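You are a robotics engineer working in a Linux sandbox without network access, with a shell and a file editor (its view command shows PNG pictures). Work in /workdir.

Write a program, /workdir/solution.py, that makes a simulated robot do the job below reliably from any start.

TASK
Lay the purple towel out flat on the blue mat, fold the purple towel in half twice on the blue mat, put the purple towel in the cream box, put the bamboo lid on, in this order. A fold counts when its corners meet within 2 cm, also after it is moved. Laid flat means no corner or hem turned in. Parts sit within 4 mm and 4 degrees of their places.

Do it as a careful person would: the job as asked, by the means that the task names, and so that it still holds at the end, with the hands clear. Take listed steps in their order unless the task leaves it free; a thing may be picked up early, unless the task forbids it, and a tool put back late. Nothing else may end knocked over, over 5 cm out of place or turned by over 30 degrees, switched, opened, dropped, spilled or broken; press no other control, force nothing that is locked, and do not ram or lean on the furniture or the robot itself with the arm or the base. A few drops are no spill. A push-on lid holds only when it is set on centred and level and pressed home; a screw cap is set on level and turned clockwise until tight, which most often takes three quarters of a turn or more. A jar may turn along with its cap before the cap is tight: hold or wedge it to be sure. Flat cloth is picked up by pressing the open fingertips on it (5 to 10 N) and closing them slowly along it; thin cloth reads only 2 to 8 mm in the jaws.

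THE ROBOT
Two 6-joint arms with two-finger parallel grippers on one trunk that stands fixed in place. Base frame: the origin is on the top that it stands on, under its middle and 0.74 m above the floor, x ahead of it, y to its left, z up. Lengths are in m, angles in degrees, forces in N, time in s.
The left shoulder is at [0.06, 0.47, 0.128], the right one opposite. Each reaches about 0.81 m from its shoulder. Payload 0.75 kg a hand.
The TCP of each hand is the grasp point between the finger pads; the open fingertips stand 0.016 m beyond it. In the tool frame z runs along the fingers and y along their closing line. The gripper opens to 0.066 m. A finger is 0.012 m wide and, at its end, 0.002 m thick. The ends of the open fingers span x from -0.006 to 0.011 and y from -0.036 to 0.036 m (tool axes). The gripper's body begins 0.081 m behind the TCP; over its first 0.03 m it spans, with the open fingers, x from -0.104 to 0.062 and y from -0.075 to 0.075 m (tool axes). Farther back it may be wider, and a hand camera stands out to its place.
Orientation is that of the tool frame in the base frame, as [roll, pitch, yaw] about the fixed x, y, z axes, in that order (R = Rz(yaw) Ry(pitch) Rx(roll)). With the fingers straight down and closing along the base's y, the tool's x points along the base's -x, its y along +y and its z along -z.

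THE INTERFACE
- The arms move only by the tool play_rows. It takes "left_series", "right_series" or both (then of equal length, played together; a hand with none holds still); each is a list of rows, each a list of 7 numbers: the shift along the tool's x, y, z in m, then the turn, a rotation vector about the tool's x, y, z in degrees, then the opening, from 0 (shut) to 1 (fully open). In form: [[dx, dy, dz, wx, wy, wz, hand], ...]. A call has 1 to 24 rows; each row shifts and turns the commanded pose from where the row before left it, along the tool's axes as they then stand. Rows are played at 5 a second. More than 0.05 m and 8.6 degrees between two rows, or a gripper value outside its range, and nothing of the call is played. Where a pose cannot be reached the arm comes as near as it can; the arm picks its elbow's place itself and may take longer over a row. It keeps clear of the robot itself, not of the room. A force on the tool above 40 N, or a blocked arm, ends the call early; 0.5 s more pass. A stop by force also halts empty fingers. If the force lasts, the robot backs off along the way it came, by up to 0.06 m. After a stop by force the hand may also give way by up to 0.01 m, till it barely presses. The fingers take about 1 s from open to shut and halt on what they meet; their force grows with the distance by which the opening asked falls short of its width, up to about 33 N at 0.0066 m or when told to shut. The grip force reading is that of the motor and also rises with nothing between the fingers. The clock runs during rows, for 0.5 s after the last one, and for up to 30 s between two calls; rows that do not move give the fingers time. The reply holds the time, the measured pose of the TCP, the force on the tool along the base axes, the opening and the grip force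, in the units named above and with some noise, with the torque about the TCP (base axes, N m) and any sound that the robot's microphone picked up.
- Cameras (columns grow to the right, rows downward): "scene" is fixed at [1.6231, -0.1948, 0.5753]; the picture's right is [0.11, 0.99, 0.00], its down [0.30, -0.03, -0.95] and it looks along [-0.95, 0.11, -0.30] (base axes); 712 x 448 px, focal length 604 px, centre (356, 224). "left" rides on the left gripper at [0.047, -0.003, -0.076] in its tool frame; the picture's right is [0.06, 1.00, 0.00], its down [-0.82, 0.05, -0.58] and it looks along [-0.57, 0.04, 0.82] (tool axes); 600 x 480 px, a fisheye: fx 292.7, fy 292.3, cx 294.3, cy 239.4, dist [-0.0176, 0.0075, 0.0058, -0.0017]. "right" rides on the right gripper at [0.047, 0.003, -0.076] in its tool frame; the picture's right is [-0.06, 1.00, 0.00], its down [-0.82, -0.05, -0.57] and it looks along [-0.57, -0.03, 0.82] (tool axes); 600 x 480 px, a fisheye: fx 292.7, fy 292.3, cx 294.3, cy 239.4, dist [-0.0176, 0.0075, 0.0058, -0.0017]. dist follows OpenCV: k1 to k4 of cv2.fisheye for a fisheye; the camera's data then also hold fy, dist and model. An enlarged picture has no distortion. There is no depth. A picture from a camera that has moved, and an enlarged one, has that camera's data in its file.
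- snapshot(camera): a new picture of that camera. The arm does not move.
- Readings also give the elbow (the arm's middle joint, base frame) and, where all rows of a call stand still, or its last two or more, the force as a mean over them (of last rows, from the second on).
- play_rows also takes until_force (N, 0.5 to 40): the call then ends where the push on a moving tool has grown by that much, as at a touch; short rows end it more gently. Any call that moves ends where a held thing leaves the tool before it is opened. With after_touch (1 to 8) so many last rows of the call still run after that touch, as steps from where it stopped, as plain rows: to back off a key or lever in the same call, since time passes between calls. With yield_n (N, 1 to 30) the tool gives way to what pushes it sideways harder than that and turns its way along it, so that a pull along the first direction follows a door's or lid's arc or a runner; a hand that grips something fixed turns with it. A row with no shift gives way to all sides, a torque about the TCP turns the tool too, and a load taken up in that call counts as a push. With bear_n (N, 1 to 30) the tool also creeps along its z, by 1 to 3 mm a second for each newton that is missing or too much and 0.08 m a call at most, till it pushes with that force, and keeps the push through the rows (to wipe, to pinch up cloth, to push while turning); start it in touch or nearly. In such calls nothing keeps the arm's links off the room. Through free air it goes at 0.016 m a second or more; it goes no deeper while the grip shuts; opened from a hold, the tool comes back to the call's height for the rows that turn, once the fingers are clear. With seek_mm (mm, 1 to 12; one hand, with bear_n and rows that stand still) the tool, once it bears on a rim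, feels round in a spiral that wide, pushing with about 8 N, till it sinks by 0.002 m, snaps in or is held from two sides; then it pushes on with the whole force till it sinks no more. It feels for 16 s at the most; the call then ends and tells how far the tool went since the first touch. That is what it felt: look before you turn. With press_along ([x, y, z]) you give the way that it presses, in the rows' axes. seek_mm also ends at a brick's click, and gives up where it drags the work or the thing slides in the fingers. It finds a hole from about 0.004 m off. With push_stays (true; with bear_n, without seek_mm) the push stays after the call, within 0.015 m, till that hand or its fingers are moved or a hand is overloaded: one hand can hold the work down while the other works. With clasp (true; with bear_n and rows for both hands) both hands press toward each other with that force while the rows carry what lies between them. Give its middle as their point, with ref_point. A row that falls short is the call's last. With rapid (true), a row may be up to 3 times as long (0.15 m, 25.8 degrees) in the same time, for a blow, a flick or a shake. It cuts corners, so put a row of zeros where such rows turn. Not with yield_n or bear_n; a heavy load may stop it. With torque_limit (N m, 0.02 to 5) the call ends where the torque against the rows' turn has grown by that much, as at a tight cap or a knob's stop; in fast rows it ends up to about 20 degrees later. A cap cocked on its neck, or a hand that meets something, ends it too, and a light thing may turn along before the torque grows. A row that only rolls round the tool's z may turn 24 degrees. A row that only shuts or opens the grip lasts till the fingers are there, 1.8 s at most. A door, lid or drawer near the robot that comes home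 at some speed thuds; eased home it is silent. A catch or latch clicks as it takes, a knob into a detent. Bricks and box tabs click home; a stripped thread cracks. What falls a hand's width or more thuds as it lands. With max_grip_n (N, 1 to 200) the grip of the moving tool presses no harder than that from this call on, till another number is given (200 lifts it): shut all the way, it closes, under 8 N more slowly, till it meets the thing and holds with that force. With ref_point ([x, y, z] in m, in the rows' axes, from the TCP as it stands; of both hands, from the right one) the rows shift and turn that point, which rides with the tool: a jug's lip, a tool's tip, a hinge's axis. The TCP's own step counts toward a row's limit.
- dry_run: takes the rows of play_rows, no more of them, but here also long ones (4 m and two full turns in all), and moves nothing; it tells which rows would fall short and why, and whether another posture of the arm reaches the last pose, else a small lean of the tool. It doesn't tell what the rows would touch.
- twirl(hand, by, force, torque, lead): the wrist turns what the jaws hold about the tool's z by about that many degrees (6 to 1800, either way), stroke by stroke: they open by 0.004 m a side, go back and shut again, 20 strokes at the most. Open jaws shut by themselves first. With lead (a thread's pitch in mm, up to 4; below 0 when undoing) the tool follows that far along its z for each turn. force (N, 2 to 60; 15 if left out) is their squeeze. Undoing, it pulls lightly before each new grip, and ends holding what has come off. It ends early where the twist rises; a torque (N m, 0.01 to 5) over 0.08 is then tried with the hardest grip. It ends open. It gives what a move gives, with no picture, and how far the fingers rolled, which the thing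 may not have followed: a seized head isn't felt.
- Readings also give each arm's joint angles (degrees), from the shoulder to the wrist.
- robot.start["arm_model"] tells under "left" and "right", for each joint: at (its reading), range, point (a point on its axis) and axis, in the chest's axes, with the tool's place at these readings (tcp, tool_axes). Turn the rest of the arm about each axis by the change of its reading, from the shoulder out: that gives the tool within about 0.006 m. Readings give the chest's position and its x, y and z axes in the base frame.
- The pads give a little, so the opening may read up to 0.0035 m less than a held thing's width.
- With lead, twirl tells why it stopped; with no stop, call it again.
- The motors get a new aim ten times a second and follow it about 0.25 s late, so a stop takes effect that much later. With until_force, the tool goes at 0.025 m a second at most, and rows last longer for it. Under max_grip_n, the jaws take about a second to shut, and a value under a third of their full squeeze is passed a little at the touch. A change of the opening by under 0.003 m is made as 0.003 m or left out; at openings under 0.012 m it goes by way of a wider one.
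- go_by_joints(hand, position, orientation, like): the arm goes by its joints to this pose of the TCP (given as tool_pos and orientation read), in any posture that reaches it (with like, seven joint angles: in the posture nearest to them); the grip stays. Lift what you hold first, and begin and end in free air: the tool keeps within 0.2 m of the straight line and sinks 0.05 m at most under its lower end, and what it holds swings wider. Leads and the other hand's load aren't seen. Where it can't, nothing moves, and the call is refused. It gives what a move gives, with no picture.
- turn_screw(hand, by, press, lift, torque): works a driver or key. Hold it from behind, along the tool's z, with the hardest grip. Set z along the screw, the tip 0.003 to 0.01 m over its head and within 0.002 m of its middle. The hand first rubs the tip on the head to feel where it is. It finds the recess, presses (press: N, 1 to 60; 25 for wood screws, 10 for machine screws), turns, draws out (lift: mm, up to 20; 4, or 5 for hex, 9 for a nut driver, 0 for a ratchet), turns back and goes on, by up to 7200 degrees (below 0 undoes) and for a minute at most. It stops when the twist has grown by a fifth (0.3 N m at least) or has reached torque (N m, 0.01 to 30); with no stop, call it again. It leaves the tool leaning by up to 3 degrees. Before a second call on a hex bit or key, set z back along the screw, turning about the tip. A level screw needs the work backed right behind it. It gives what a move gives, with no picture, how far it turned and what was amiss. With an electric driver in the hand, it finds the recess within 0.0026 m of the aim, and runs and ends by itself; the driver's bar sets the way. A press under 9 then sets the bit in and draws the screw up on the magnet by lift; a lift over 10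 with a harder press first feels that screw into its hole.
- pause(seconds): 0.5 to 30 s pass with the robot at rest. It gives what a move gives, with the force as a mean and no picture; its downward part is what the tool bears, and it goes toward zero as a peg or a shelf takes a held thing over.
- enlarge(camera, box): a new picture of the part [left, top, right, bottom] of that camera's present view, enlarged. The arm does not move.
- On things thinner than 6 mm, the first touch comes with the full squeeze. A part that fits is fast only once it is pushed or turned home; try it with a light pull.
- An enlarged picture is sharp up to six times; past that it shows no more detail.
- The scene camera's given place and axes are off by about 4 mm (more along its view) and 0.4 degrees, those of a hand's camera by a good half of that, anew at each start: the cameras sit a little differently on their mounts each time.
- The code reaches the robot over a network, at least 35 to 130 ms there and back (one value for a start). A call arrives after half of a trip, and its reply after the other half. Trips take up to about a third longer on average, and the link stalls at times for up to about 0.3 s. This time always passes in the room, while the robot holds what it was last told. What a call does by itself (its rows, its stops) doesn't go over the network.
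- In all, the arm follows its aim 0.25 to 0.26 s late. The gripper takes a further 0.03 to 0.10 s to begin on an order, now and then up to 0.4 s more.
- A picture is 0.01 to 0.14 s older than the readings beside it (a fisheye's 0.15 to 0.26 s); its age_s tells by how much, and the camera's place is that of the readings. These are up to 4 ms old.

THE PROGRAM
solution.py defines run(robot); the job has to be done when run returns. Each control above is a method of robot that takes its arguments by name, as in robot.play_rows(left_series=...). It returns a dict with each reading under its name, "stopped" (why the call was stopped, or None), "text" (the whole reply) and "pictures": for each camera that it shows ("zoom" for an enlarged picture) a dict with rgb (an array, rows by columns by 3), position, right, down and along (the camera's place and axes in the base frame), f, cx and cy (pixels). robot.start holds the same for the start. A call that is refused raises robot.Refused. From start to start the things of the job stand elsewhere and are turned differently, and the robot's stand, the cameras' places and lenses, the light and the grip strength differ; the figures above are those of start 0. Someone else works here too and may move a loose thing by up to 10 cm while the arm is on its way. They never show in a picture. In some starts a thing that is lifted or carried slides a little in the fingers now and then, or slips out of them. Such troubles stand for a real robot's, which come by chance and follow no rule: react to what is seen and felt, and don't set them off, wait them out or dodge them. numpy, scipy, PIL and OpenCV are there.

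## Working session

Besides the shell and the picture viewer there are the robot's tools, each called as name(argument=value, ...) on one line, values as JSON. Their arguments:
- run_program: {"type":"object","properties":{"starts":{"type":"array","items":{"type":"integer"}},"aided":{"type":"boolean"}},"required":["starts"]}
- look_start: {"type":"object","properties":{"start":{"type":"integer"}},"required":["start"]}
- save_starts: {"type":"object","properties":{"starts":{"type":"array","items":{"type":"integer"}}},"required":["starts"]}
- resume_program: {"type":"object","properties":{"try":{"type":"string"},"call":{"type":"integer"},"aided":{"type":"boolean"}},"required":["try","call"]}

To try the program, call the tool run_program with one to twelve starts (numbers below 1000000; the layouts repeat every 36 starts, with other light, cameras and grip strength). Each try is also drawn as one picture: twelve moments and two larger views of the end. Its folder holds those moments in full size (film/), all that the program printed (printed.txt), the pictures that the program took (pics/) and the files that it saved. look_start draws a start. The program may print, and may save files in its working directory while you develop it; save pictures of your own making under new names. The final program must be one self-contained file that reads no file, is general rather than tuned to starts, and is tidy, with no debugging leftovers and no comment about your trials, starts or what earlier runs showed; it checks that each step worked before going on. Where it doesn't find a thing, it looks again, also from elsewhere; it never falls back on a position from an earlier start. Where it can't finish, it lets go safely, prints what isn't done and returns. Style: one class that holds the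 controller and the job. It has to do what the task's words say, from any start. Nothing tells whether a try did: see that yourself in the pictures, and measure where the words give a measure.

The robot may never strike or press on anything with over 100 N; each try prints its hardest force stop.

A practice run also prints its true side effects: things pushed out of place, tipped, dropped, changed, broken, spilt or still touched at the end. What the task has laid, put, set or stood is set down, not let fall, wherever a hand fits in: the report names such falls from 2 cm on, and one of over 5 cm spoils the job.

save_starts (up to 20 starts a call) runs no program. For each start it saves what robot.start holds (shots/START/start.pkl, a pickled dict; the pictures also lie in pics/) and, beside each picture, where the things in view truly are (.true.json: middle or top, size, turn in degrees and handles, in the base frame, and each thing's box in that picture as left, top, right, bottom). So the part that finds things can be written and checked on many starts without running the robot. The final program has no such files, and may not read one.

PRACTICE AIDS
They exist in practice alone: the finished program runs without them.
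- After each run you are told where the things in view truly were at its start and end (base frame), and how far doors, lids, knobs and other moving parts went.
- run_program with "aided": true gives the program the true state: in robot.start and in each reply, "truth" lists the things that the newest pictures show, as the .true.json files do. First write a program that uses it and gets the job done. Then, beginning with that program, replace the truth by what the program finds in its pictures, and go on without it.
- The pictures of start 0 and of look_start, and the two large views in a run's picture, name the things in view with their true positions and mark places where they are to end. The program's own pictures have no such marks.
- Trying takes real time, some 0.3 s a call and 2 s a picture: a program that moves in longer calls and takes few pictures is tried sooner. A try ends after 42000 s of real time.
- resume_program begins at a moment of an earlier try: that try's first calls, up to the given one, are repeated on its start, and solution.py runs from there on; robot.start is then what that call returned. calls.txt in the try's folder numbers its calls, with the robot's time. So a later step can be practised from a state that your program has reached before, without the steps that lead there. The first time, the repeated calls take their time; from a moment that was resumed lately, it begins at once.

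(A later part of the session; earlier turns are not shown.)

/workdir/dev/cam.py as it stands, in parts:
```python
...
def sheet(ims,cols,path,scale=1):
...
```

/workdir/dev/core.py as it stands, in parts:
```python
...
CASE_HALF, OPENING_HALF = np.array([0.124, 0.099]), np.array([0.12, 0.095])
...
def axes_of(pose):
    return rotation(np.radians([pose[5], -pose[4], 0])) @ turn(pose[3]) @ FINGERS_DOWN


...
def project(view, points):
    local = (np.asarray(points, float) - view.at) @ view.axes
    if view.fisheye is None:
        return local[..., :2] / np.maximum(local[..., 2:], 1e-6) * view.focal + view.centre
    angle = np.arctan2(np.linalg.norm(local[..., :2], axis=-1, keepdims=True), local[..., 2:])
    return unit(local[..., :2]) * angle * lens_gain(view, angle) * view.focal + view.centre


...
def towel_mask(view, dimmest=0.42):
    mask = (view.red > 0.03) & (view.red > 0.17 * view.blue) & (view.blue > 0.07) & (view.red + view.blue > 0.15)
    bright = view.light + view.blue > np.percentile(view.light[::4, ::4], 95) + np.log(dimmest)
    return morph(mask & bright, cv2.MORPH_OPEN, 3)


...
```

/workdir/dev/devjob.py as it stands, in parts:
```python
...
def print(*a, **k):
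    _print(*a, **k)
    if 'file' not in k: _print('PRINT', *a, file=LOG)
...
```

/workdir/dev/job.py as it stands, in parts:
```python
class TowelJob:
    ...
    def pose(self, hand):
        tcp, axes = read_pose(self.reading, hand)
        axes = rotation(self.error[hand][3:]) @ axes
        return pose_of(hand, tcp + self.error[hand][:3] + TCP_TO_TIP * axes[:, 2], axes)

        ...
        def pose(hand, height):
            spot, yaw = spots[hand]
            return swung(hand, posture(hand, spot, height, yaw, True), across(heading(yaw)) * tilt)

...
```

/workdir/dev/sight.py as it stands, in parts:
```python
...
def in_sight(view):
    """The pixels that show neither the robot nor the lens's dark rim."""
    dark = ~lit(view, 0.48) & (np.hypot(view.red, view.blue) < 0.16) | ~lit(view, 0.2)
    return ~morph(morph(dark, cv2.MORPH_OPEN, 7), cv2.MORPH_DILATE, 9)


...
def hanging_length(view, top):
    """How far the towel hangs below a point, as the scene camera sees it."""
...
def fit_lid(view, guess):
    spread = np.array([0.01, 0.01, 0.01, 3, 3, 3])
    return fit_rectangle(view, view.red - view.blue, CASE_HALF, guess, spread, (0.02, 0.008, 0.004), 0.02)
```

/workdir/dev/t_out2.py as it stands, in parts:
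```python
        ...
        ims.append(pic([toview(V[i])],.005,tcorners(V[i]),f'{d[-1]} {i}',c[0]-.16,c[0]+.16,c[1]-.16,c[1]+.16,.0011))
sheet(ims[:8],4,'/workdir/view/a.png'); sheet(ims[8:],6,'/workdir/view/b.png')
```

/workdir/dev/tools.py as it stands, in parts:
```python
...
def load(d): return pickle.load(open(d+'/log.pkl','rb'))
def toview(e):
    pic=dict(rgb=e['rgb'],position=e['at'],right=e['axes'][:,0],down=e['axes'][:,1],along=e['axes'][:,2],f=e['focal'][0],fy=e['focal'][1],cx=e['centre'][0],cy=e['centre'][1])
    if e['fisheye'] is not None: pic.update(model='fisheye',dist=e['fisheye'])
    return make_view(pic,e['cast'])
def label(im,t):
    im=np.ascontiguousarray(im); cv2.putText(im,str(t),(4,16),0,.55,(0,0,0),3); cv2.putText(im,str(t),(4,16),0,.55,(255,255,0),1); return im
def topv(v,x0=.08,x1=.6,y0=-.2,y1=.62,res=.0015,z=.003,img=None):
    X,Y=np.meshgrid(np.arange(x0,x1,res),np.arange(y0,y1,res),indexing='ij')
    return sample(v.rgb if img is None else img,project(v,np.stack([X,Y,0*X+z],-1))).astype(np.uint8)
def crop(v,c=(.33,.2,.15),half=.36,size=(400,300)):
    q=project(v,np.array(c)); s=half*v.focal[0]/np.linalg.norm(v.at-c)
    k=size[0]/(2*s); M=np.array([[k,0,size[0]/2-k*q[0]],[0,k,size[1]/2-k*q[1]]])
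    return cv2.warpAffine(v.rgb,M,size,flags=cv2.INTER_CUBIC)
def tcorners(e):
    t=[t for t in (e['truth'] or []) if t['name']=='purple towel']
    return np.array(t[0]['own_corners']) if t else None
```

```bash
cd /workdir; cat dev/t_out.py; sed -n '/def sheet/,$p' dev/cam.py; cat >> dev/tools.py <<'E'
exec(open('/workdir/dev/sight.py').read())
def L(n,s): return load(f'/workdir/runs/{n:03d}_start{s}')
def tr(e,name):
    t=[t for t in (e['truth'] or []) if t['name']==name]
    return t[-1] if t else None
def show(V,idx,cols=3,size=None):
    sheet([label(V[i]['rgb'].copy() if size is None else cv2.resize(V[i]['rgb'],size,interpolation=cv2.INTER_AREA),f"{i} {V[i]['name']} {V[i].get('step','')}") for i in idx],cols)
E
```

```text
exec(open('/workdir/dev/tools.py').read()); exec(open('/workdir/dev/sight.py').read())
def pic(views,z,truth,tag,x0=.05,x1=.6,y0=-.2,y1=.5,res=.0018):
    im=np.ascontiguousarray(topv(views[0],x0,x1,y0,y1,res,z)); Q=lambda p:(int(round((p[1]-y0)/res)),int(round((p[0]-x0)/res)))
    o=outline_of(views,z)
    if o is None: return im
    for p,u in zip(o.points,o.unseen): cv2.circle(im,Q(p),0,(255,0,0) if u else (255,255,255),-1)
    for p in creases_of(views[0],z): cv2.circle(im,Q(p),0,(0,0,0),-1)
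    s=''
    for c in corners_of(o):
        cv2.circle(im,Q(c.at),4,(0,255,0) if c.flaw<1 else (255,128,0),1); cv2.putText(im,f'{c.flaw:.1f}',Q(c.at+c.inward*.03),0,.4,(0,0,0),1)
        if truth is not None:
            k=np.linalg.norm(truth[:,:2]-c.at,axis=1).argmin(); d=c.at-truth[k,:2]
            if np.linalg.norm(d)<.02: s+=f' {c.flaw:.1f}:({d@c.inward*1000:.0f},{d@across(c.inward)*1000:.0f})'
    print(tag,round(o.area,4),s)
    if truth is not None:
        for p in truth: cv2.circle(im,Q(p),1,(255,255,0),-1)
    return label(im,tag)
if __name__=='__main__':
  ims=[]
  for d in runs(8):
    V,C=load(d)
    for i in (6,11,15,22,31):
        if i>=len(V): ims.append(np.zeros((10,10,3),np.uint8)); continue
        ims.append(pic([toview(V[i])],.005 if i<31 else .01,tcorners(V[i]),f'{d[-1]} {i}'))
  sheet(ims,5,'/workdir/view/a.png')
def sheet(ims,cols,path,scale=1):
    ims=[i if i.ndim==3 else np.dstack([i]*3) for i in ims]
    H=max(i.shape[0] for i in ims);W=max(i.shape[1] for i in ims)
    ims=[np.pad(i,((0,H-i.shape[0]+2),(0,W-i.shape[1]+2),(0,0))) for i in ims]
    while len(ims)%cols: ims.append(np.zeros_like(ims[0]))
    o=np.vstack([np.hstack(ims[i:i+cols]) for i in range(0,len(ims),cols)])
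    if scale!=1: o=cv2.resize(o,None,fx=scale,fy=scale,interpolation=cv2.INTER_AREA if scale<1 else cv2.INTER_CUBIC)
    cv2.imwrite(path,o[...,::-1])
```

```bash
cd /workdir; sed -i "s#^def sheet(ims,cols,path,scale=1)#def sheet(ims,cols,path='/workdir/view/a.png',scale=1)#" dev/cam.py; cat > /tmp/a.py <<'E'
exec(open('/workdir/dev/tools.py').read())
V,C=L(12,19)
ims=[]
for i in (27,28,29):
    v=toview(V[i]); print(i,V[i]['name'],V[i]['cast']); ims.append(v.rgb.copy())
for i in (27,28,29):
    v=toview(V[i]); im=v.rgb.copy(); im[towel_mask(v)]=(255,0,255); im[~in_sight(v)]//=3;  im[~in_sight(v),0]+=90; ims.append(im)
sheet(ims,3,scale=.75)
E
python /tmp/a.py
```

```text
27 left [ 0.0025 -0.0625]
28 left [ 0.0025 -0.0625]
29 left [ 0.0025 -0.0625]
```

View /workdir/view/a.png

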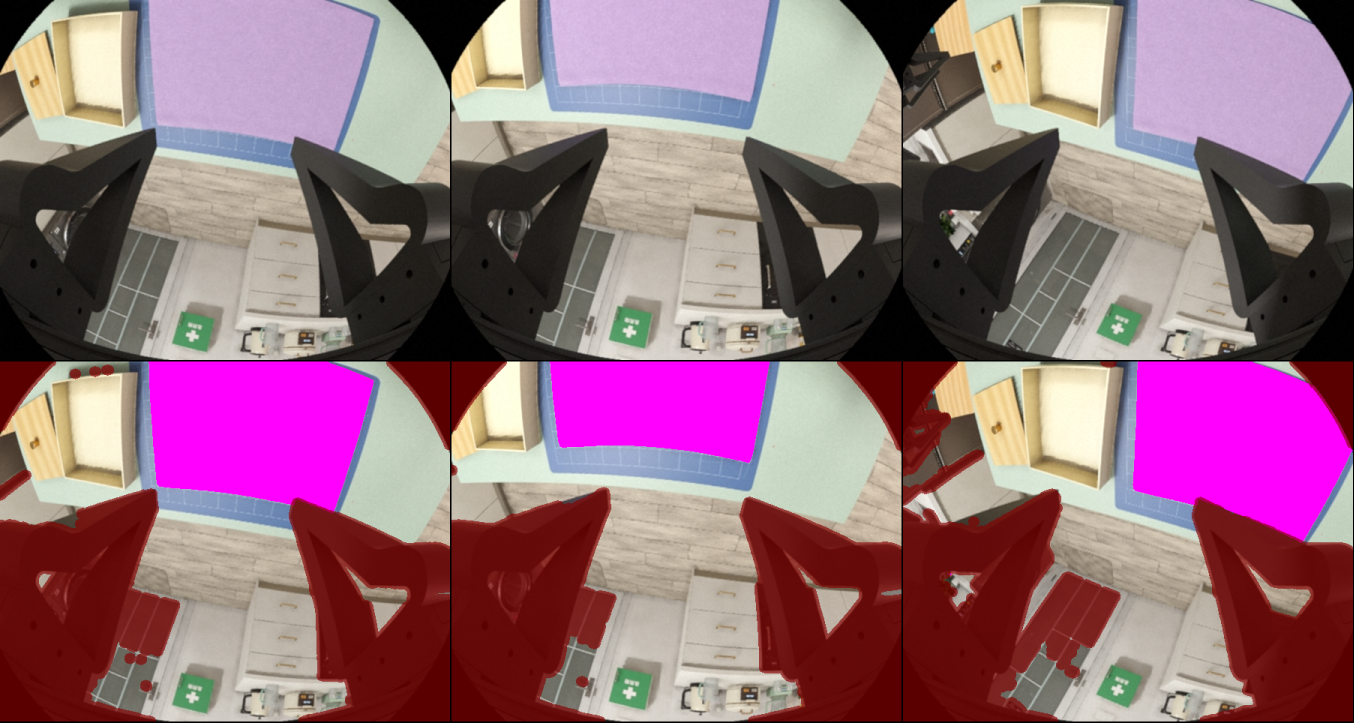

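```bash
cd /workdir; cat > /tmp/a.py <<'E'
exec(open('/workdir/dev/tools.py').read())
ims=[]
for s,starts in ((19,(8,36,71,80)),(20,(8,32,40,82))):
    V,C=L(12,s)
    for k in starts:
        row=[]
        for i in range(k,k+5):
            v=toview(V[i]); t=tcorners(V[i])
            if V[i]['name']=='scene':
                im=crop(v,(.3,.1,.22),.33,(290,236))
                print(s,i,'hang',hanging_length(v,V[i]['poses']['left'][:3]).round(3), t.round(3).tolist())
            else:
                im=np.ascontiguousarray(topv(v,.08,.6,-.2,.44,.0022))
                for j,p in enumerate(t): cv2.putText(im,str(j),(int((p[1]+.2)/.0022)-4,int((p[0]-.08)/.0022)+4),0,.45,(255,255,0),1)
            if i-k!=3: row.append(label(im,f'{s}:{i}'))
        ims+=row
sheet(ims[:16],4); sheet(ims[16:],4,'/workdir/view/b.png')
E
python /tmp/a.py
```

```text
19 9 hang 0.405 [[0.306, 0.011, 0.182], [0.309, 0.079, 0.49], [0.287, 0.014, 0.281], [0.283, -0.025, 0.081]]
19 37 hang 0.457 [[0.339, 0.063, 0.147], [0.309, 0.064, 0.496], [0.269, 0.006, 0.248], [0.254, 0.022, 0.032]]
19 72 hang 0.438 [[0.274, -0.016, 0.06], [0.278, 0.075, 0.266], [0.3, 0.086, 0.495], [0.278, -0.053, 0.185]]
19 81 hang 0.419 [[0.287, -0.033, 0.077], [0.233, 0.029, 0.272], [0.307, 0.076, 0.49], [0.194, -0.002, 0.195]]
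20 9 hang 0.419 [[0.276, -0.018, 0.177], [0.287, 0.073, 0.503], [0.255, -0.009, 0.281], [0.273, -0.035, 0.07]]
20 33 hang 0.452 [[0.279, 0.105, 0.15], [0.284, 0.058, 0.51], [0.293, 0.079, 0.251], [0.273, -0.054, 0.036]]
20 41 hang 0.448 [[0.226, -0.003, 0.181], [0.29, 0.053, 0.5], [0.33, 0.053, 0.285], [0.31, -0.059, 0.067]]
20 83 hang 0.401 [[0.313, 0.031, 0.154], [0.286, 0.067, 0.504], [0.22, 0.04, 0.266], [0.225, -0.108, 0.069]]
```

View /workdir/view/a.png

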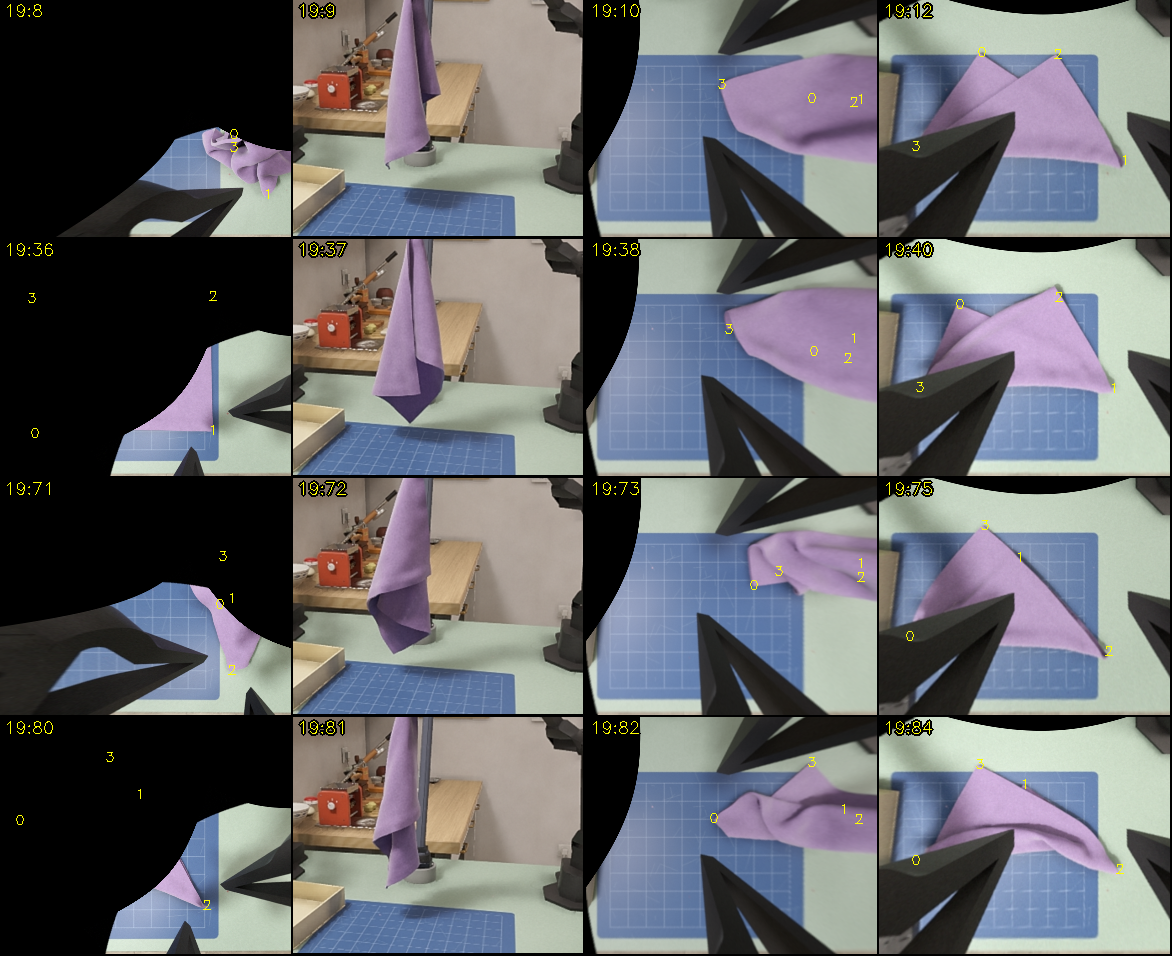

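View /workdir/view/b.png

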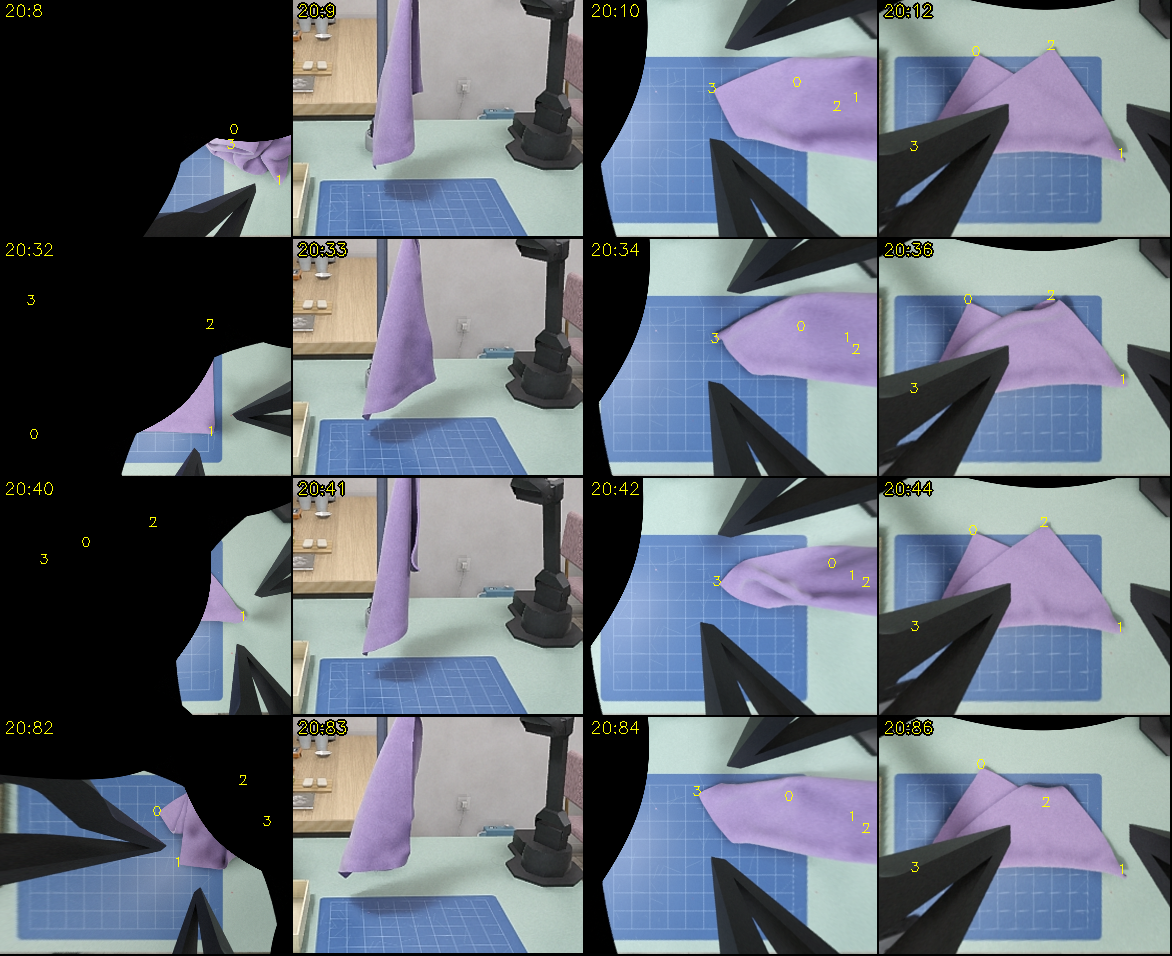

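```bash
cd /workdir; sed -n '/STEP put_in_box/,/STEP put_lid_back at #165/p' runs/012_start18/log.txt | grep -v BOX | cut -c1-200; cat > /tmp/a.py <<'E'
exec(open('/workdir/dev/tools.py').read())
V,C=L(12,18)
show(V,[35,37,39,41,42,43,44,50,56,58,65,66],4,(340,272))
E
python /tmp/a.py
```

```text
STEP put_in_box at #99 t144.5 v33
STEP find_box at #99 t144.5 v33
    #100 t148.2 w11 n13 |l [0.3015, 0.4195, 0.2685] [-179.4, 1.8, 174.0] F[5.4, -2.6, 3.6] o0.0655 g0.2 |r [0.3652, -0.267, 0.3231] [-178.2, 4.6, 176.2] F[-5.2, -5.6, -6.4] o0.066 g0.0 
    #101 look right v33 True [-4.4 -1.4  3.3] [3.3 2.9 0.7] pose [ 0.361 -0.268  0.31  -3.271  1.623  1.222] cpu 0.2
    #102 scene v34
    #103 t153.0 w13 n11 |r [0.292, -0.0745, 0.0829] [172.0, 2.4, -178.9] F[4.5, 8.2, -1.3] o0.066 g0.1 
    #104 look right v35 True [-1.8 -0.5  8.2] [ 1.   3.7 -1.4] pose [ 0.29  -0.073  0.075 -0.447 -1.216  9.019] cpu 0.2
    #105 t154.4 w9 n2 |r [0.2893, -0.0762, 0.035] [168.0, 4.1, -177.1] F[0.2, 1.3, 3.3] o0.066 g0.1 
    #106 t158.1 w51 n7 |r [0.2943, -0.0685, 0.0226] [166.6, 5.0, -176.9] F[-0.4, -1.8, 9.1] o0.0119 g30.8 
    #107 t159.1 w14 n2 |r [0.2865, -0.0846, 0.0499] [171.7, 2.2, -176.6] F[0.6, -1.0, -5.4] o0.0111 g28.1 
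    #108 t164.1 w60 n22 |r [0.4735, -0.2589, 0.2869] [175.8, -0.1, 86.4] F[-9.9, -5.8, -8.0] o0.0107 g27.0 
    #109 scene v36
    #110 t167.0 w34 n10 |r [0.3306, -0.2491, 0.0483] [176.0, 0.4, 85.3] F[1.2, -0.4, 2.9] o0.0107 g27.2 
    #111 t172.6 w98 n1 |r [0.3292, -0.2503, 0.0452] [176.2, 0.5, 84.7] F[0.3, 0.1, 1.5] o0.0269 g0.3 
    #112 t173.6 w19 n2 |r [0.3235, -0.253, 0.0954] [176.9, 1.6, 84.4] F[0.4, -0.4, -4.0] o0.0269 g0.2 
STEP find_box at #112 t173.6 v37
    #113 t176.9 w30 n14 |l [0.3004, 0.4219, 0.2664] [179.8, 1.7, 174.0] F[2.5, 0.7, 2.2] o0.0655 g0.0 |r [0.365, -0.2654, 0.3217] [179.8, 4.4, 175.4] F[-6.8, -2.7, -7.1] o0.0658 g0.1 
    #114 look right v37 True [-4.2 -1.5  3.5] [3.4 2.7 0.7] pose [ 0.361 -0.266  0.309 -4.031  1.636  3.23 ] cpu 0.2
STEP put_lid_on at #114 t176.9 v38
STEP find_box at #114 t176.9 v38
    #115 t180.2 w11 n3 |l [0.298, 0.419, 0.2659] [179.4, 1.3, 174.4] F[0.2, 0.9, -1.5] o0.0655 g0.1 |r [0.3679, -0.269, 0.3242] [-177.0, 2.8, 174.2] F[-5.4, -5.0, -5.8] o0.0658 g0.0 
    #116 look right v38 True [-4.5 -2.   2.9] [3.4 2.8 0.8] pose [ 0.363 -0.271  0.311 -5.069 -0.262  0.123] cpu 0.2
    #117 t184.1 w13 n8 |r [0.3838, -0.265, 0.1225] [-177.1, 3.5, 174.0] F[0.2, 0.5, 3.5] o0.0658 g0.1 
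    #118 look right v39 True [-2.9 -0.5  3.4] [ 3.3  2.7 -1.9] pose [ 0.381 -0.266  0.11  -8.007  0.417  0.006] cpu 0.1
    #119 scene v40
    #120 t186.8 w5 n8 |l [0.2983, 0.4187, 0.2662] [179.4, 1.1, 174.4] F[-5.2, 1.7, -5.8] o0.0655 g0.1 |r [0.3155, -0.3739, 0.269] [-176.0, 1.3, -179.0] F[0.2, 0.6, -3.3] o0.0658 g0.1 
    #121 look right v41 False [-2.9 -0.5  3.4] [ 3.3  2.7 -1.9] pose [ 0.312 -0.375  0.256 -0.894 -1.411 -0.659] cpu 0.1
    #122 t191.4 w9 n13 |l [0.2994, 0.4181, 0.2681] [179.5, 1.2, 174.2] F[-4.4, -0.5, -4.3] o0.0655 g0.0 |r [0.3474, -0.5043, 0.2823] [176.9, 3.2, 95.8] F[-5.6, 0.2, -3.9] o0.0658 g0.1 
    #123 look right v42 False [-2.9 -0.5  3.4] [ 3.3  2.7 -1.9] pose [  0.345  -0.505   0.27  -86.047   0.664   0.382] cpu 0.1
    #124 t196.2 w13 n14 |l [0.3002, 0.4185, 0.2687] [179.6, 1.4, 173.7] F[-2.2, -1.2, -3.2] o0.0655 g0.0 |r [0.346, -0.5385, 0.2806] [-176.4, 2.7, -173.1] F[-2.5, 2.4, -0.9] o0.0658 g0.0 
    #125 look right v43 False [-2.9 -0.5  3.4] [ 3.3  2.7 -1.9] pose [ 0.343 -0.539  0.268  4.899  0.353  0.008] cpu 0.0
STEP take_lid at #125 t196.2 v44
    #126 t199.4 w9 n6 |r [0.3693, -0.5387, 0.0931] [-174.9, 0.1, -173.1] F[0.9, -0.6, 3.3] o0.0658 g0.0 
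    #127 look right v44 False [-2.9 -0.5  3.4] [ 3.3  2.7 -1.9] pose [ 0.366 -0.54   0.081  5.091 -2.1   -1.711] cpu 0.0
    #128 t200.6 w4 n2 |r [0.3771, -0.5334, 0.0297] [-175.3, -1.3, -171.2] F[-6.0, 0.3, 18.0] o0.0658 g0.5 
    #129 t201.3 w3 n1 |r [0.3774, -0.5333, 0.0297] [-175.0, -1.3, -170.8] F[-13.1, -1.7, 31.6] o0.066 g0.6 
    #130 t202.3 w4 n1 |r [0.3808, -0.5322, 0.0304] [-174.6, -0.6, -171.2] F[-0.6, 0.2, 0.2] o0.0658 g0.1 stopped in row 1 (right hand): the force on the tool passed its limit at 43 N (the reading
SETBACK in take_lid: stopped in row 1 (right hand): the force on the tool passed its limit at 43 N (the readings are from after the stop); the commanded pose is now the measured one
SETBACK in put_lid_on: stopped in row 1 (right hand): the force on the tool passed its limit at 43 N (the readings are from after the stop); the commanded pose is now the measured one
PRINT Trying again: stopped in row 1 (right hand): the force on the tool passed its limit at 43 N (the readings are from after the stop); the commanded pose is now the measured one.
STEP recover at #130 t202.3 v45
    #131 t205.0 w8 n10 |l [0.3006, 0.4186, 0.2694] [179.7, 1.6, 173.9] F[0.1, -0.3, 1.9] o0.0655 g0.0 |r [0.2862, -0.3623, 0.2459] [-176.3, 0.1, -158.0] F[1.4, -0.5, -4.3] o0.0658 g0.1 
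STEP put_lid_on at #131 t205.0 v45
STEP find_box at #131 t205.0 v45
    #132 t206.8 w4 n6 |l [0.3, 0.4188, 0.2686] [179.7, 1.4, 173.9] F[3.9, -1.3, 3.8] o0.0655 g0.1 |r [0.3649, -0.2678, 0.3309] [-177.2, 3.8, 176.5] F[-6.0, -5.1, -5.7] o0.0658 g0.1 
    #133 look right v45 True [-4.5 -2.5  2.7] [3.3 2.8 1. ] pose [ 0.361 -0.27   0.318 -2.603  0.855  0.355] cpu 0.2
    #134 t210.7 w8 n8 |r [0.379, -0.2667, 0.1248] [-177.4, 3.7, 173.6] F[0.2, 1.1, 2.6] o0.0658 g0.0 
    #135 look right v46 True [-2.7 -0.6  3.6] [ 3.3  2.8 -1.9] pose [ 0.376 -0.267  0.112 -8.381  0.562  0.255] cpu 0.1
    #136 scene v47
    #137 t212.9 w5 n7 |l [0.3002, 0.4197, 0.2677] [179.4, 1.6, 174.4] F[5.8, 0.5, 4.6] o0.0655 g0.1 |r [0.316, -0.3723, 0.2682] [-176.0, 1.3, -178.6] F[-1.1, 2.0, -4.5] o0.0658 g0.1 
    #138 look right v48 False [-2.7 -0.6  3.6] [ 3.3  2.8 -1.9] pose [ 0.313 -0.373  0.256 -0.462 -1.456 -0.648] cpu 0.0
    #139 t216.3 w7 n7 |l [0.2996, 0.4175, 0.2676] [179.4, 1.5, 174.4] F[4.1, -0.1, 1.7] o0.0655 g0.1 |r [0.2915, -0.5344, 0.2809] [-176.6, 2.7, -172.1] F[5.1, 0.2, 3.8] o0.0658 g0.1 
    #140 look right v49 False [-2.7 -0.6  3.6] [ 3.3  2.8 -1.9] pose [ 0.289 -0.535  0.268  5.93   0.317  0.263] cpu 0.1
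STEP take_lid at #140 t216.3 v50
    #141 t219.5 w7 n6 |r [0.2998, -0.5363, 0.088] [-175.3, 0.3, -173.2] F[0.2, -1.4, 3.2] o0.0658 g0.1 
    #142 look right v50 False [-2.7 -0.6  3.6] [ 3.3  2.8 -1.9] pose [ 0.297 -0.537  0.076  5.003 -2.017 -1.295] cpu 0.0
    #143 t220.6 w3 n2 |r [0.3121, -0.5284, 0.0294] [-175.1, -1.1, -170.9] F[-4.6, -0.1, 19.4] o0.0656 g0.1 
    #144 t221.3 w3 n1 |r [0.3122, -0.5283, 0.0292] [-175.2, -1.0, -170.5] F[-7.3, 0.1, 32.0] o0.0655 g0.0 
    #145 t222.3 w4 n1 |r [0.3123, -0.5284, 0.0295] [-175.2, -0.9, -170.4] F[0.1, -1.1, 3.3] o0.0658 g0.1 stopped in row 1 (right hand): the force on the tool passed its limit at 46 N (the reading
SETBACK in take_lid: stopped in row 1 (right hand): the force on the tool passed its limit at 46 N (the readings are from after the stop); the commanded pose is now the measured one
SETBACK in put_lid_on: stopped in row 1 (right hand): the force on the tool passed its limit at 46 N (the readings are from after the stop); the commanded pose is now the measured one
PRINT Trying again: stopped in row 1 (right hand): the force on the tool passed its limit at 46 N (the readings are from after the stop); the commanded pose is now the measured one.
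STEP recover at #145 t222.3 v51
    #146 t225.1 w8 n10 |l [0.2995, 0.4172, 0.2673] [179.4, 1.6, 174.3] F[-2.4, -1.2, 0.7] o0.0655 g0.1 |r [0.2843, -0.3615, 0.2494] [-175.9, 1.0, -158.2] F[-4.0, -3.1, -4.0] o0.0658 g0.1 
STEP put_lid_on at #146 t225.1 v51
STEP find_box at #146 t225.1 v51
    #147 t226.9 w4 n6 |l [0.2998, 0.4189, 0.2675] [179.5, 1.5, 173.9] F[-1.9, -1.3, -0.7] o0.0655 g0.0 |r [0.364, -0.2673, 0.324] [-177.2, 3.4, 176.5] F[-4.8, -5.2, -6.5] o0.0658 g0.1 
    #148 look right v51 True [-4.5 -2.5  2.5] [3.3 2.8 0.8] pose [ 0.36  -0.27   0.311 -2.835  0.396  0.326] cpu 0.2
    #149 t230.7 w9 n8 |r [0.3829, -0.2641, 0.1262] [-177.5, 3.8, 174.0] F[0.5, 0.9, 1.9] o0.0658 g0.0 
    #150 look right v52 True [-2.4 -0.5  4. ] [ 3.3  2.7 -1.9] pose [ 0.381 -0.265  0.114 -8.056  0.786  0.356] cpu 0.1
    #151 scene v53
    #152 t233.2 w7 n8 |l [0.2983, 0.4194, 0.2675] [179.5, 1.0, 173.9] F[-3.9, 0.2, -4.0] o0.0655 g0.2 |r [0.3168, -0.3744, 0.2679] [-175.8, 1.0, -178.9] F[-0.2, 1.1, -4.2] o0.0658 g0.0 
    #153 look right v54 False [-2.4 -0.5  4. ] [ 3.3  2.7 -1.9] pose [ 0.314 -0.375  0.256 -0.809 -1.69  -0.855] cpu 0.0
    #154 t236.6 w10 n7 |l [0.3, 0.4199, 0.2682] [179.7, 1.4, 174.2] F[-3.3, -0.4, -2.8] o0.0655 g0.0 |r [0.2902, -0.5348, 0.2793] [-176.8, 2.8, -175.0] F[-0.3, 1.7, 0.3] o0.0658 g0.0 
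    #155 look right v55 False [-2.4 -0.5  4. ] [ 3.3  2.7 -1.9] pose [ 0.288 -0.535  0.267  2.963  0.335  0.312] cpu 0.1
STEP take_lid at #155 t236.6 v56
    #156 t239.9 w7 n6 |r [0.3056, -0.5314, 0.0896] [-175.2, 0.6, -173.1] F[0.9, -1.4, 2.2] o0.0658 g0.0 
    #157 look right v56 False [-2.4 -0.5  4. ] [ 3.3  2.7 -1.9] pose [ 0.303 -0.532  0.078  5.012 -1.615 -1.371] cpu 0.0
    #158 t241.0 w3 n2 |r [0.3113, -0.527, 0.0294] [-175.2, -0.8, -170.3] F[-1.2, -1.6, 8.5] o0.0658 g0.0 
    #159 t241.7 w3 n1 |r [0.3112, -0.527, 0.0291] [-175.5, -0.7, -170.3] F[-5.4, 0.0, 17.8] o0.0656 g0.0 
    #160 t242.5 w3 n1 |r [0.3112, -0.5271, 0.029] [-175.6, -0.7, -170.3] F[-10.1, 0.1, 26.4] o0.0658 g0.0 
    #161 t243.8 w6 n1 |r [0.315, -0.5266, 0.0286] [-175.4, 0.2, -170.7] F[-3.4, 0.5, 21.9] o0.0216 g33.6 
    #162 t245.0 w5 n3 |r [0.3046, -0.5265, 0.1021] [-177.1, -0.4, -170.1] F[0.5, 1.8, -6.7] o0.0216 g33.3 
    #163 t247.0 w7 n7 |r [0.3837, -0.2761, 0.1244] [-176.8, 4.0, 176.8] F[-5.6, -4.3, -2.8] o0.0216 g32.6 
    #164 scene v57
STEP seat_lid at #164 t247.0 v58
    #165 look right v58 False [-2.4 -0.5  4. ] [ 3.3  2.7 -1.9] pose [ 0.382 -0.277  0.112 -5.28   1.063 -0.189] cpu 0.0
SETBACK in seat_lid: the lid cannot be made out in the hand
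SETBACK in put_lid_on: the lid cannot be made out in the hand
PRINT Trying again: the lid cannot be made out in the hand.
STEP recover at #165 t247.0 v59
STEP put_lid_back at #165 t247.0 v59
```

View /workdir/view/a.png

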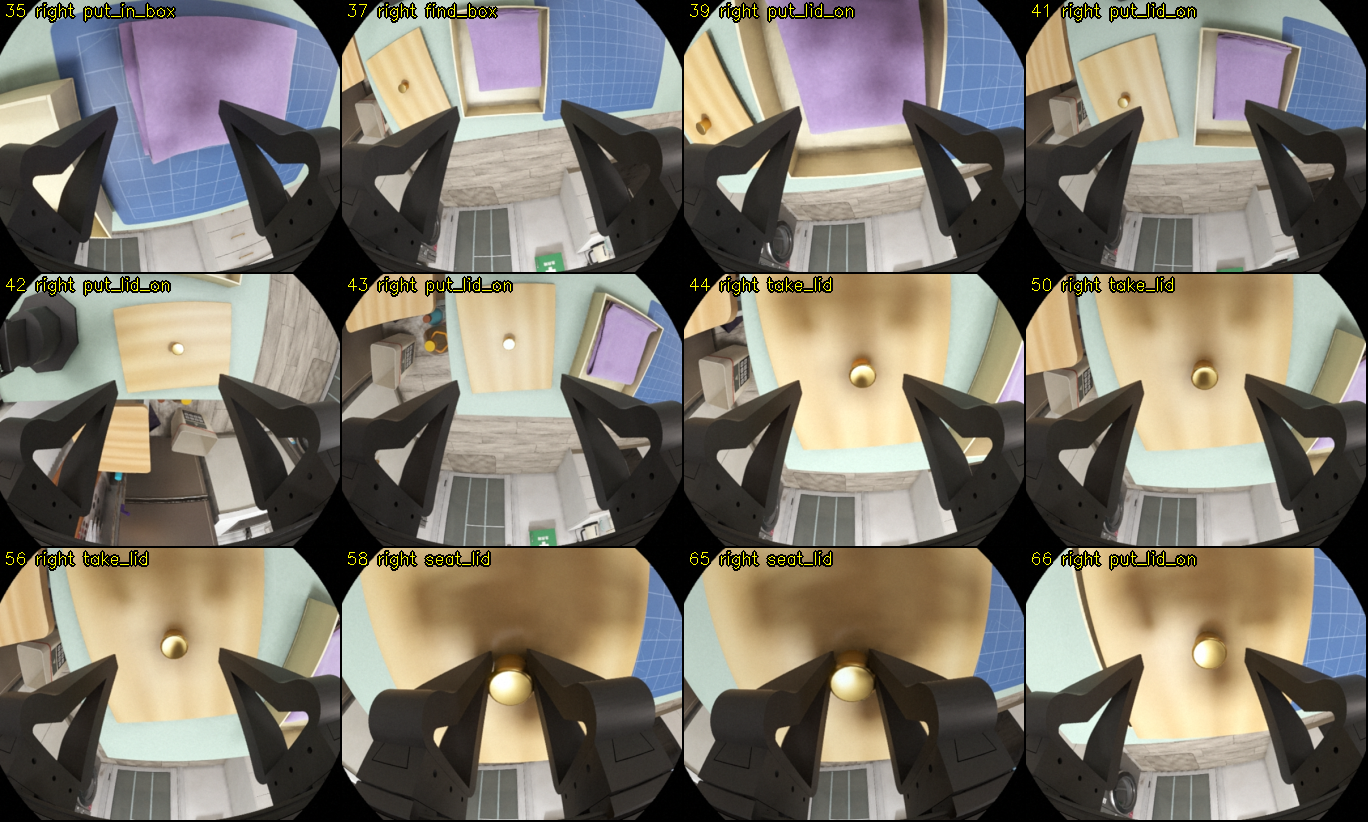

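```bash
cd /workdir; cat dev/e6.py; cat dev/t_box2.py; cat > /tmp/a.py <<'E'
exec(open('/workdir/dev/tools.py').read())
def draw(v,pose,half=CASE_HALF,im=None,col=(255,0,0)):
    im=v.rgb.copy() if im is None else im
    t=np.linspace(-1,1,25); o=np.ones_like(t)
    P=np.concatenate([np.stack(p,-1) for p in ((o,t),(-o,t),(t,o),(t,-o))])*half
    for q in project(v,pose[:3]+P@axes_of(pose)[:,:2].T): cv2.circle(im,(int(round(q[0])),int(round(q[1]))),1,col,-1)
    return im
ims=[]
for s,idx in ((18,(43,44,55,56)),(21,(47,48,54,55))):
    V,C=L(12,s)
    for i in idx:
        v=toview(V[i]); t=tr(V[i],'bamboo lid'); g=np.array([*t['centre'][:2],.011,t['yaw']-90,0,0])
        p,h=fit_lid(v,g); print(s,i,g,p,h,V[i]['poses']['right'].round(3))
        if i in(44,56,48,55) and not (s==18 and i==55): ims.append(label(draw(v,p),f'{s} {i}'))
sheet(ims,2)
E
python /tmp/a.py
```

```text
def experiment(j):
    j.mat=np.array([*j.thing('blue mat')['top'][:2],0]); mx,my=j.mat[:2]
    def rep(tag):
        b=things(j,'cream box'); l=things(j,'bamboo lid')
        b=[t for t in b if 'centre' in t]
        say('  LID',tag,*[(t['centre'],t['yaw'],t['tilt']) for t in l+b],j.pose('right'))
    j.scene(); j.look('left'); j.look('right')
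    box=things(j,'cream box') or [t for t in j.robot.start['truth'] if t['name']=='cream box']; box=box[0]
    lid=[t for t in j.robot.start['truth'] if t['name']=='bamboo lid'][0]; tw=[t for t in j.robot.start['truth'] if t['name']=='purple towel'][0]['centre']
    j.move({'left':[P('left',[mx-.08,my+.1],.32,0)],'right':[P('right',[.24,-.33],.33,0)]}); j.look('left'); j.look('right')
    j.move({'left':[P('left',[tw[0]-.06,tw[1]],.3,0)],'right':[P('right',[.37,-.33],.33,0)]}); j.look('left'); j.look('right')
    bc=np.array(box['top'][:2]); yaw=box['yaw']-90; u=heading(yaw); v=across(u)
    lc=np.array(lid['centre'][:2]); ly=lid['yaw']-90
    j.move({'left':[P('left',[tw[0]+.06,tw[1]],.3,0)],'right':[P('right',bc-.02*u,.32,yaw)]}); j.look('left'); j.look('right')
    reach(j,{'right':P('right',bc,.1,yaw)}); j.look('right'); E=j.error['right'].copy()
    j.move({'right':[P('right',lc-.02*heading(ly),.28,ly)]}); j.look('right')
    j.move({'right':[P('right',lc,.07,ly)]}); j.look('right')
    reach(j,{'right':P('right',lc,.017,ly)}); j.look('right'); j.set_grip(['right'],0); j.look('right'); rep('gripped')
    j.move({'right':[P('right',lc,.1,ly)]}); j.look('right'); rep('lifted')
    s=j.robot.start['pictures']['scene']; q=project(make_view(s),np.array([*lc,.09])); 
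    try: z=j.robot.enlarge(camera='scene',box=[int(q[0]-90),int(q[1]-45),int(q[0]+90),int(q[1]+45)]); cv2.imwrite('zoom.png',z['pictures']['zoom']['rgb'][...,::-1])
    except Exception as e: say(e)
    j.error['right']=E.copy()
    reach(j,{'right':P('right',bc,.1,yaw)}); j.look('right'); j.scene(); rep('over'); j.error['right']=E.copy()
    l=things(j,'bamboo lid')[0]; p=j.pose('right'); off=p[:3]-l['centre']; dy=p[3]-(l['yaw']-90)
    T=lambda d,z,t:tilt(P('right',bc+off[:2]+d*(u+v),z+off[2],yaw+dy),-(u+v),-t)
    t=4 if START%2 else 0
    if t:
        reach(j,{'right':T(.005,.072+.37*.5*np.tan(np.radians(t))*1.1-.004,t)}); j.scene(); rep('corner in')
        j.move({'right':[T(-.005,.072+.37*.5*np.tan(np.radians(t))*1.1-.004,t)]}); j.scene(); rep('slid')
        j.move({'right':[T(-.005,.066,0)]})
    else:
        reach(j,{'right':T(0,.078,0)}); j.scene(); rep('above'); j.move({'right':[T(0,.065,0)]})
    j.scene(); rep('down')
    for d in (u,-u,v,-v):
        p=j.pose('right'); p[:2]=bc+off[:2]+.009*d; j.move({'right':[p]}); j.scene(); rep('wiggle')
    j.set_grip(['right'],1); j.move({'right':[P('right',bc,.14,yaw),P('right',bc-.02*u,.32,yaw)]}); j.look('right'); j.scene(); rep('end')
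exec(open('/workdir/dev/tools.py').read()); exec(open('/workdir/dev/sight.py').read())
def T(e,name):
    t=[t for t in e['truth'] if t['name']==name and 'centre' in t]
    return t[0] if t else None
rng=np.random.default_rng(0)
def show(p,t,z,h): return f"{((p[:3]-[*t['centre'][:2],z])*1000).round(1)} yaw {wrap(p[3]-t['yaw']+90,180):.1f} tilt {p[4:].round(1)} {h.round(1)}"
def draw(v,p,half,col=(255,0,0)):
    im=v.rgb.copy(); c=np.array([[1,1],[1,-1],[-1,-1],[-1,1],[1,1]])*half
    pts=np.concatenate([np.linspace(c[i],c[i+1],25) for i in range(4)])
    for q in project(v,p[:3]+pts@axes_of(p)[:,:2].T): cv2.circle(im,(int(round(q[0])),int(round(q[1]))),1,col,-1)
    return im
np.set_printoptions(formatter={'float':lambda x:f'{x:5.1f}'})
WIDE=np.array([.01,.01,.01,3,3,3]); ims=[]
for what,k in (('lid',10),('lid',11)):
  print(what,k)
  for d in runs(11):
    V,C=load(d)
    R=[i for i,v in enumerate(V) if v['name']=='right']
    e=V[R[k]]; v=toview(e); t0=time.time()
    t=T(e,'bamboo lid'); z=t['centre'][2]-.006
    g=np.array([*t['centre'][:2]+rng.normal(0,.002,2),z,t['yaw']-90+rng.normal(0,1),0,0])
    p,h=fit_rectangle(v,v.red-v.blue,CASE_HALF,g,WIDE,(.018,.008,.004),.02)
    print(d[-2:],show(p,t,z,h),'true tilt',t['tilt'],t['centre'][2],'hand-lid',(e['poses']['right']-p)*[1000,1000,1000,1,1,1])
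    if k==10: ims.append(label(draw(v,p,CASE_HALF),d[-2:]))
sheet(ims,3,'/workdir/view/a.png')
18 43 [ 0.385 -0.528  0.011  7.     0.     0.   ] [ 0.3663 -0.5404  0.0124  4.7341 -2.6682 -1.6237] [1. 1. 1. 1.] [ 0.343 -0.539  0.268  4.899  0.353  0.008]
18 44 [ 0.371 -0.527  0.011  7.     0.     0.   ] [ 0.3759 -0.5312  0.0076  7.2563 -3.1601 -1.5693] [0.     0.9688 0.6562 0.7812] [ 0.366 -0.54   0.081  5.091 -2.1   -1.711]
18 55 [ 0.318 -0.523  0.011  7.     0.     0.   ] [ 0.2993 -0.5349  0.0131  4.9313 -2.626  -1.5673] [1. 1. 1. 1.] [ 0.288 -0.535  0.267  2.963  0.335  0.312]
18 56 [ 0.318 -0.523  0.011  7.     0.     0.   ] [ 0.3091 -0.5276  0.0076  7.8142 -2.7776 -1.1626] [0.     0.9688 0.6875 0.7188] [ 0.303 -0.532  0.078  5.012 -1.615 -1.371]
21 47 [ 0.358 -0.424  0.011 -2.     0.     0.   ] [ 0.3612 -0.4287  0.012  -1.8447  0.5443 -0.8496] [1. 1. 1. 1.] [ 0.337 -0.425  0.27  -2.799  0.568  0.591]
21 48 [ 0.358 -0.424  0.011 -2.     0.     0.   ] [ 0.3618 -0.4257  0.0057 -1.9003  0.5535 -1.0338] [0.     1.     0.5625 0.7188] [ 0.36  -0.43   0.077 -2.198  1.216 -0.424]
21 54 [ 0.359 -0.41   0.011 -1.     0.     0.   ] [ 0.3616 -0.4109  0.0134 -1.4379  0.7339 -0.3964] [1.     0.8125 1.     0.9062] [  0.335  -0.371   0.266 -89.995   0.415  -0.176]
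21 55 [ 0.359 -0.41   0.011 -1.     0.     0.   ] [ 0.3607 -0.4106  0.0078 -1.3537  0.8037 -0.5459] [0.4688 0.6875 0.7812 0.8125] [  0.335  -0.391   0.068 -91.589   2.025  -0.348]
```

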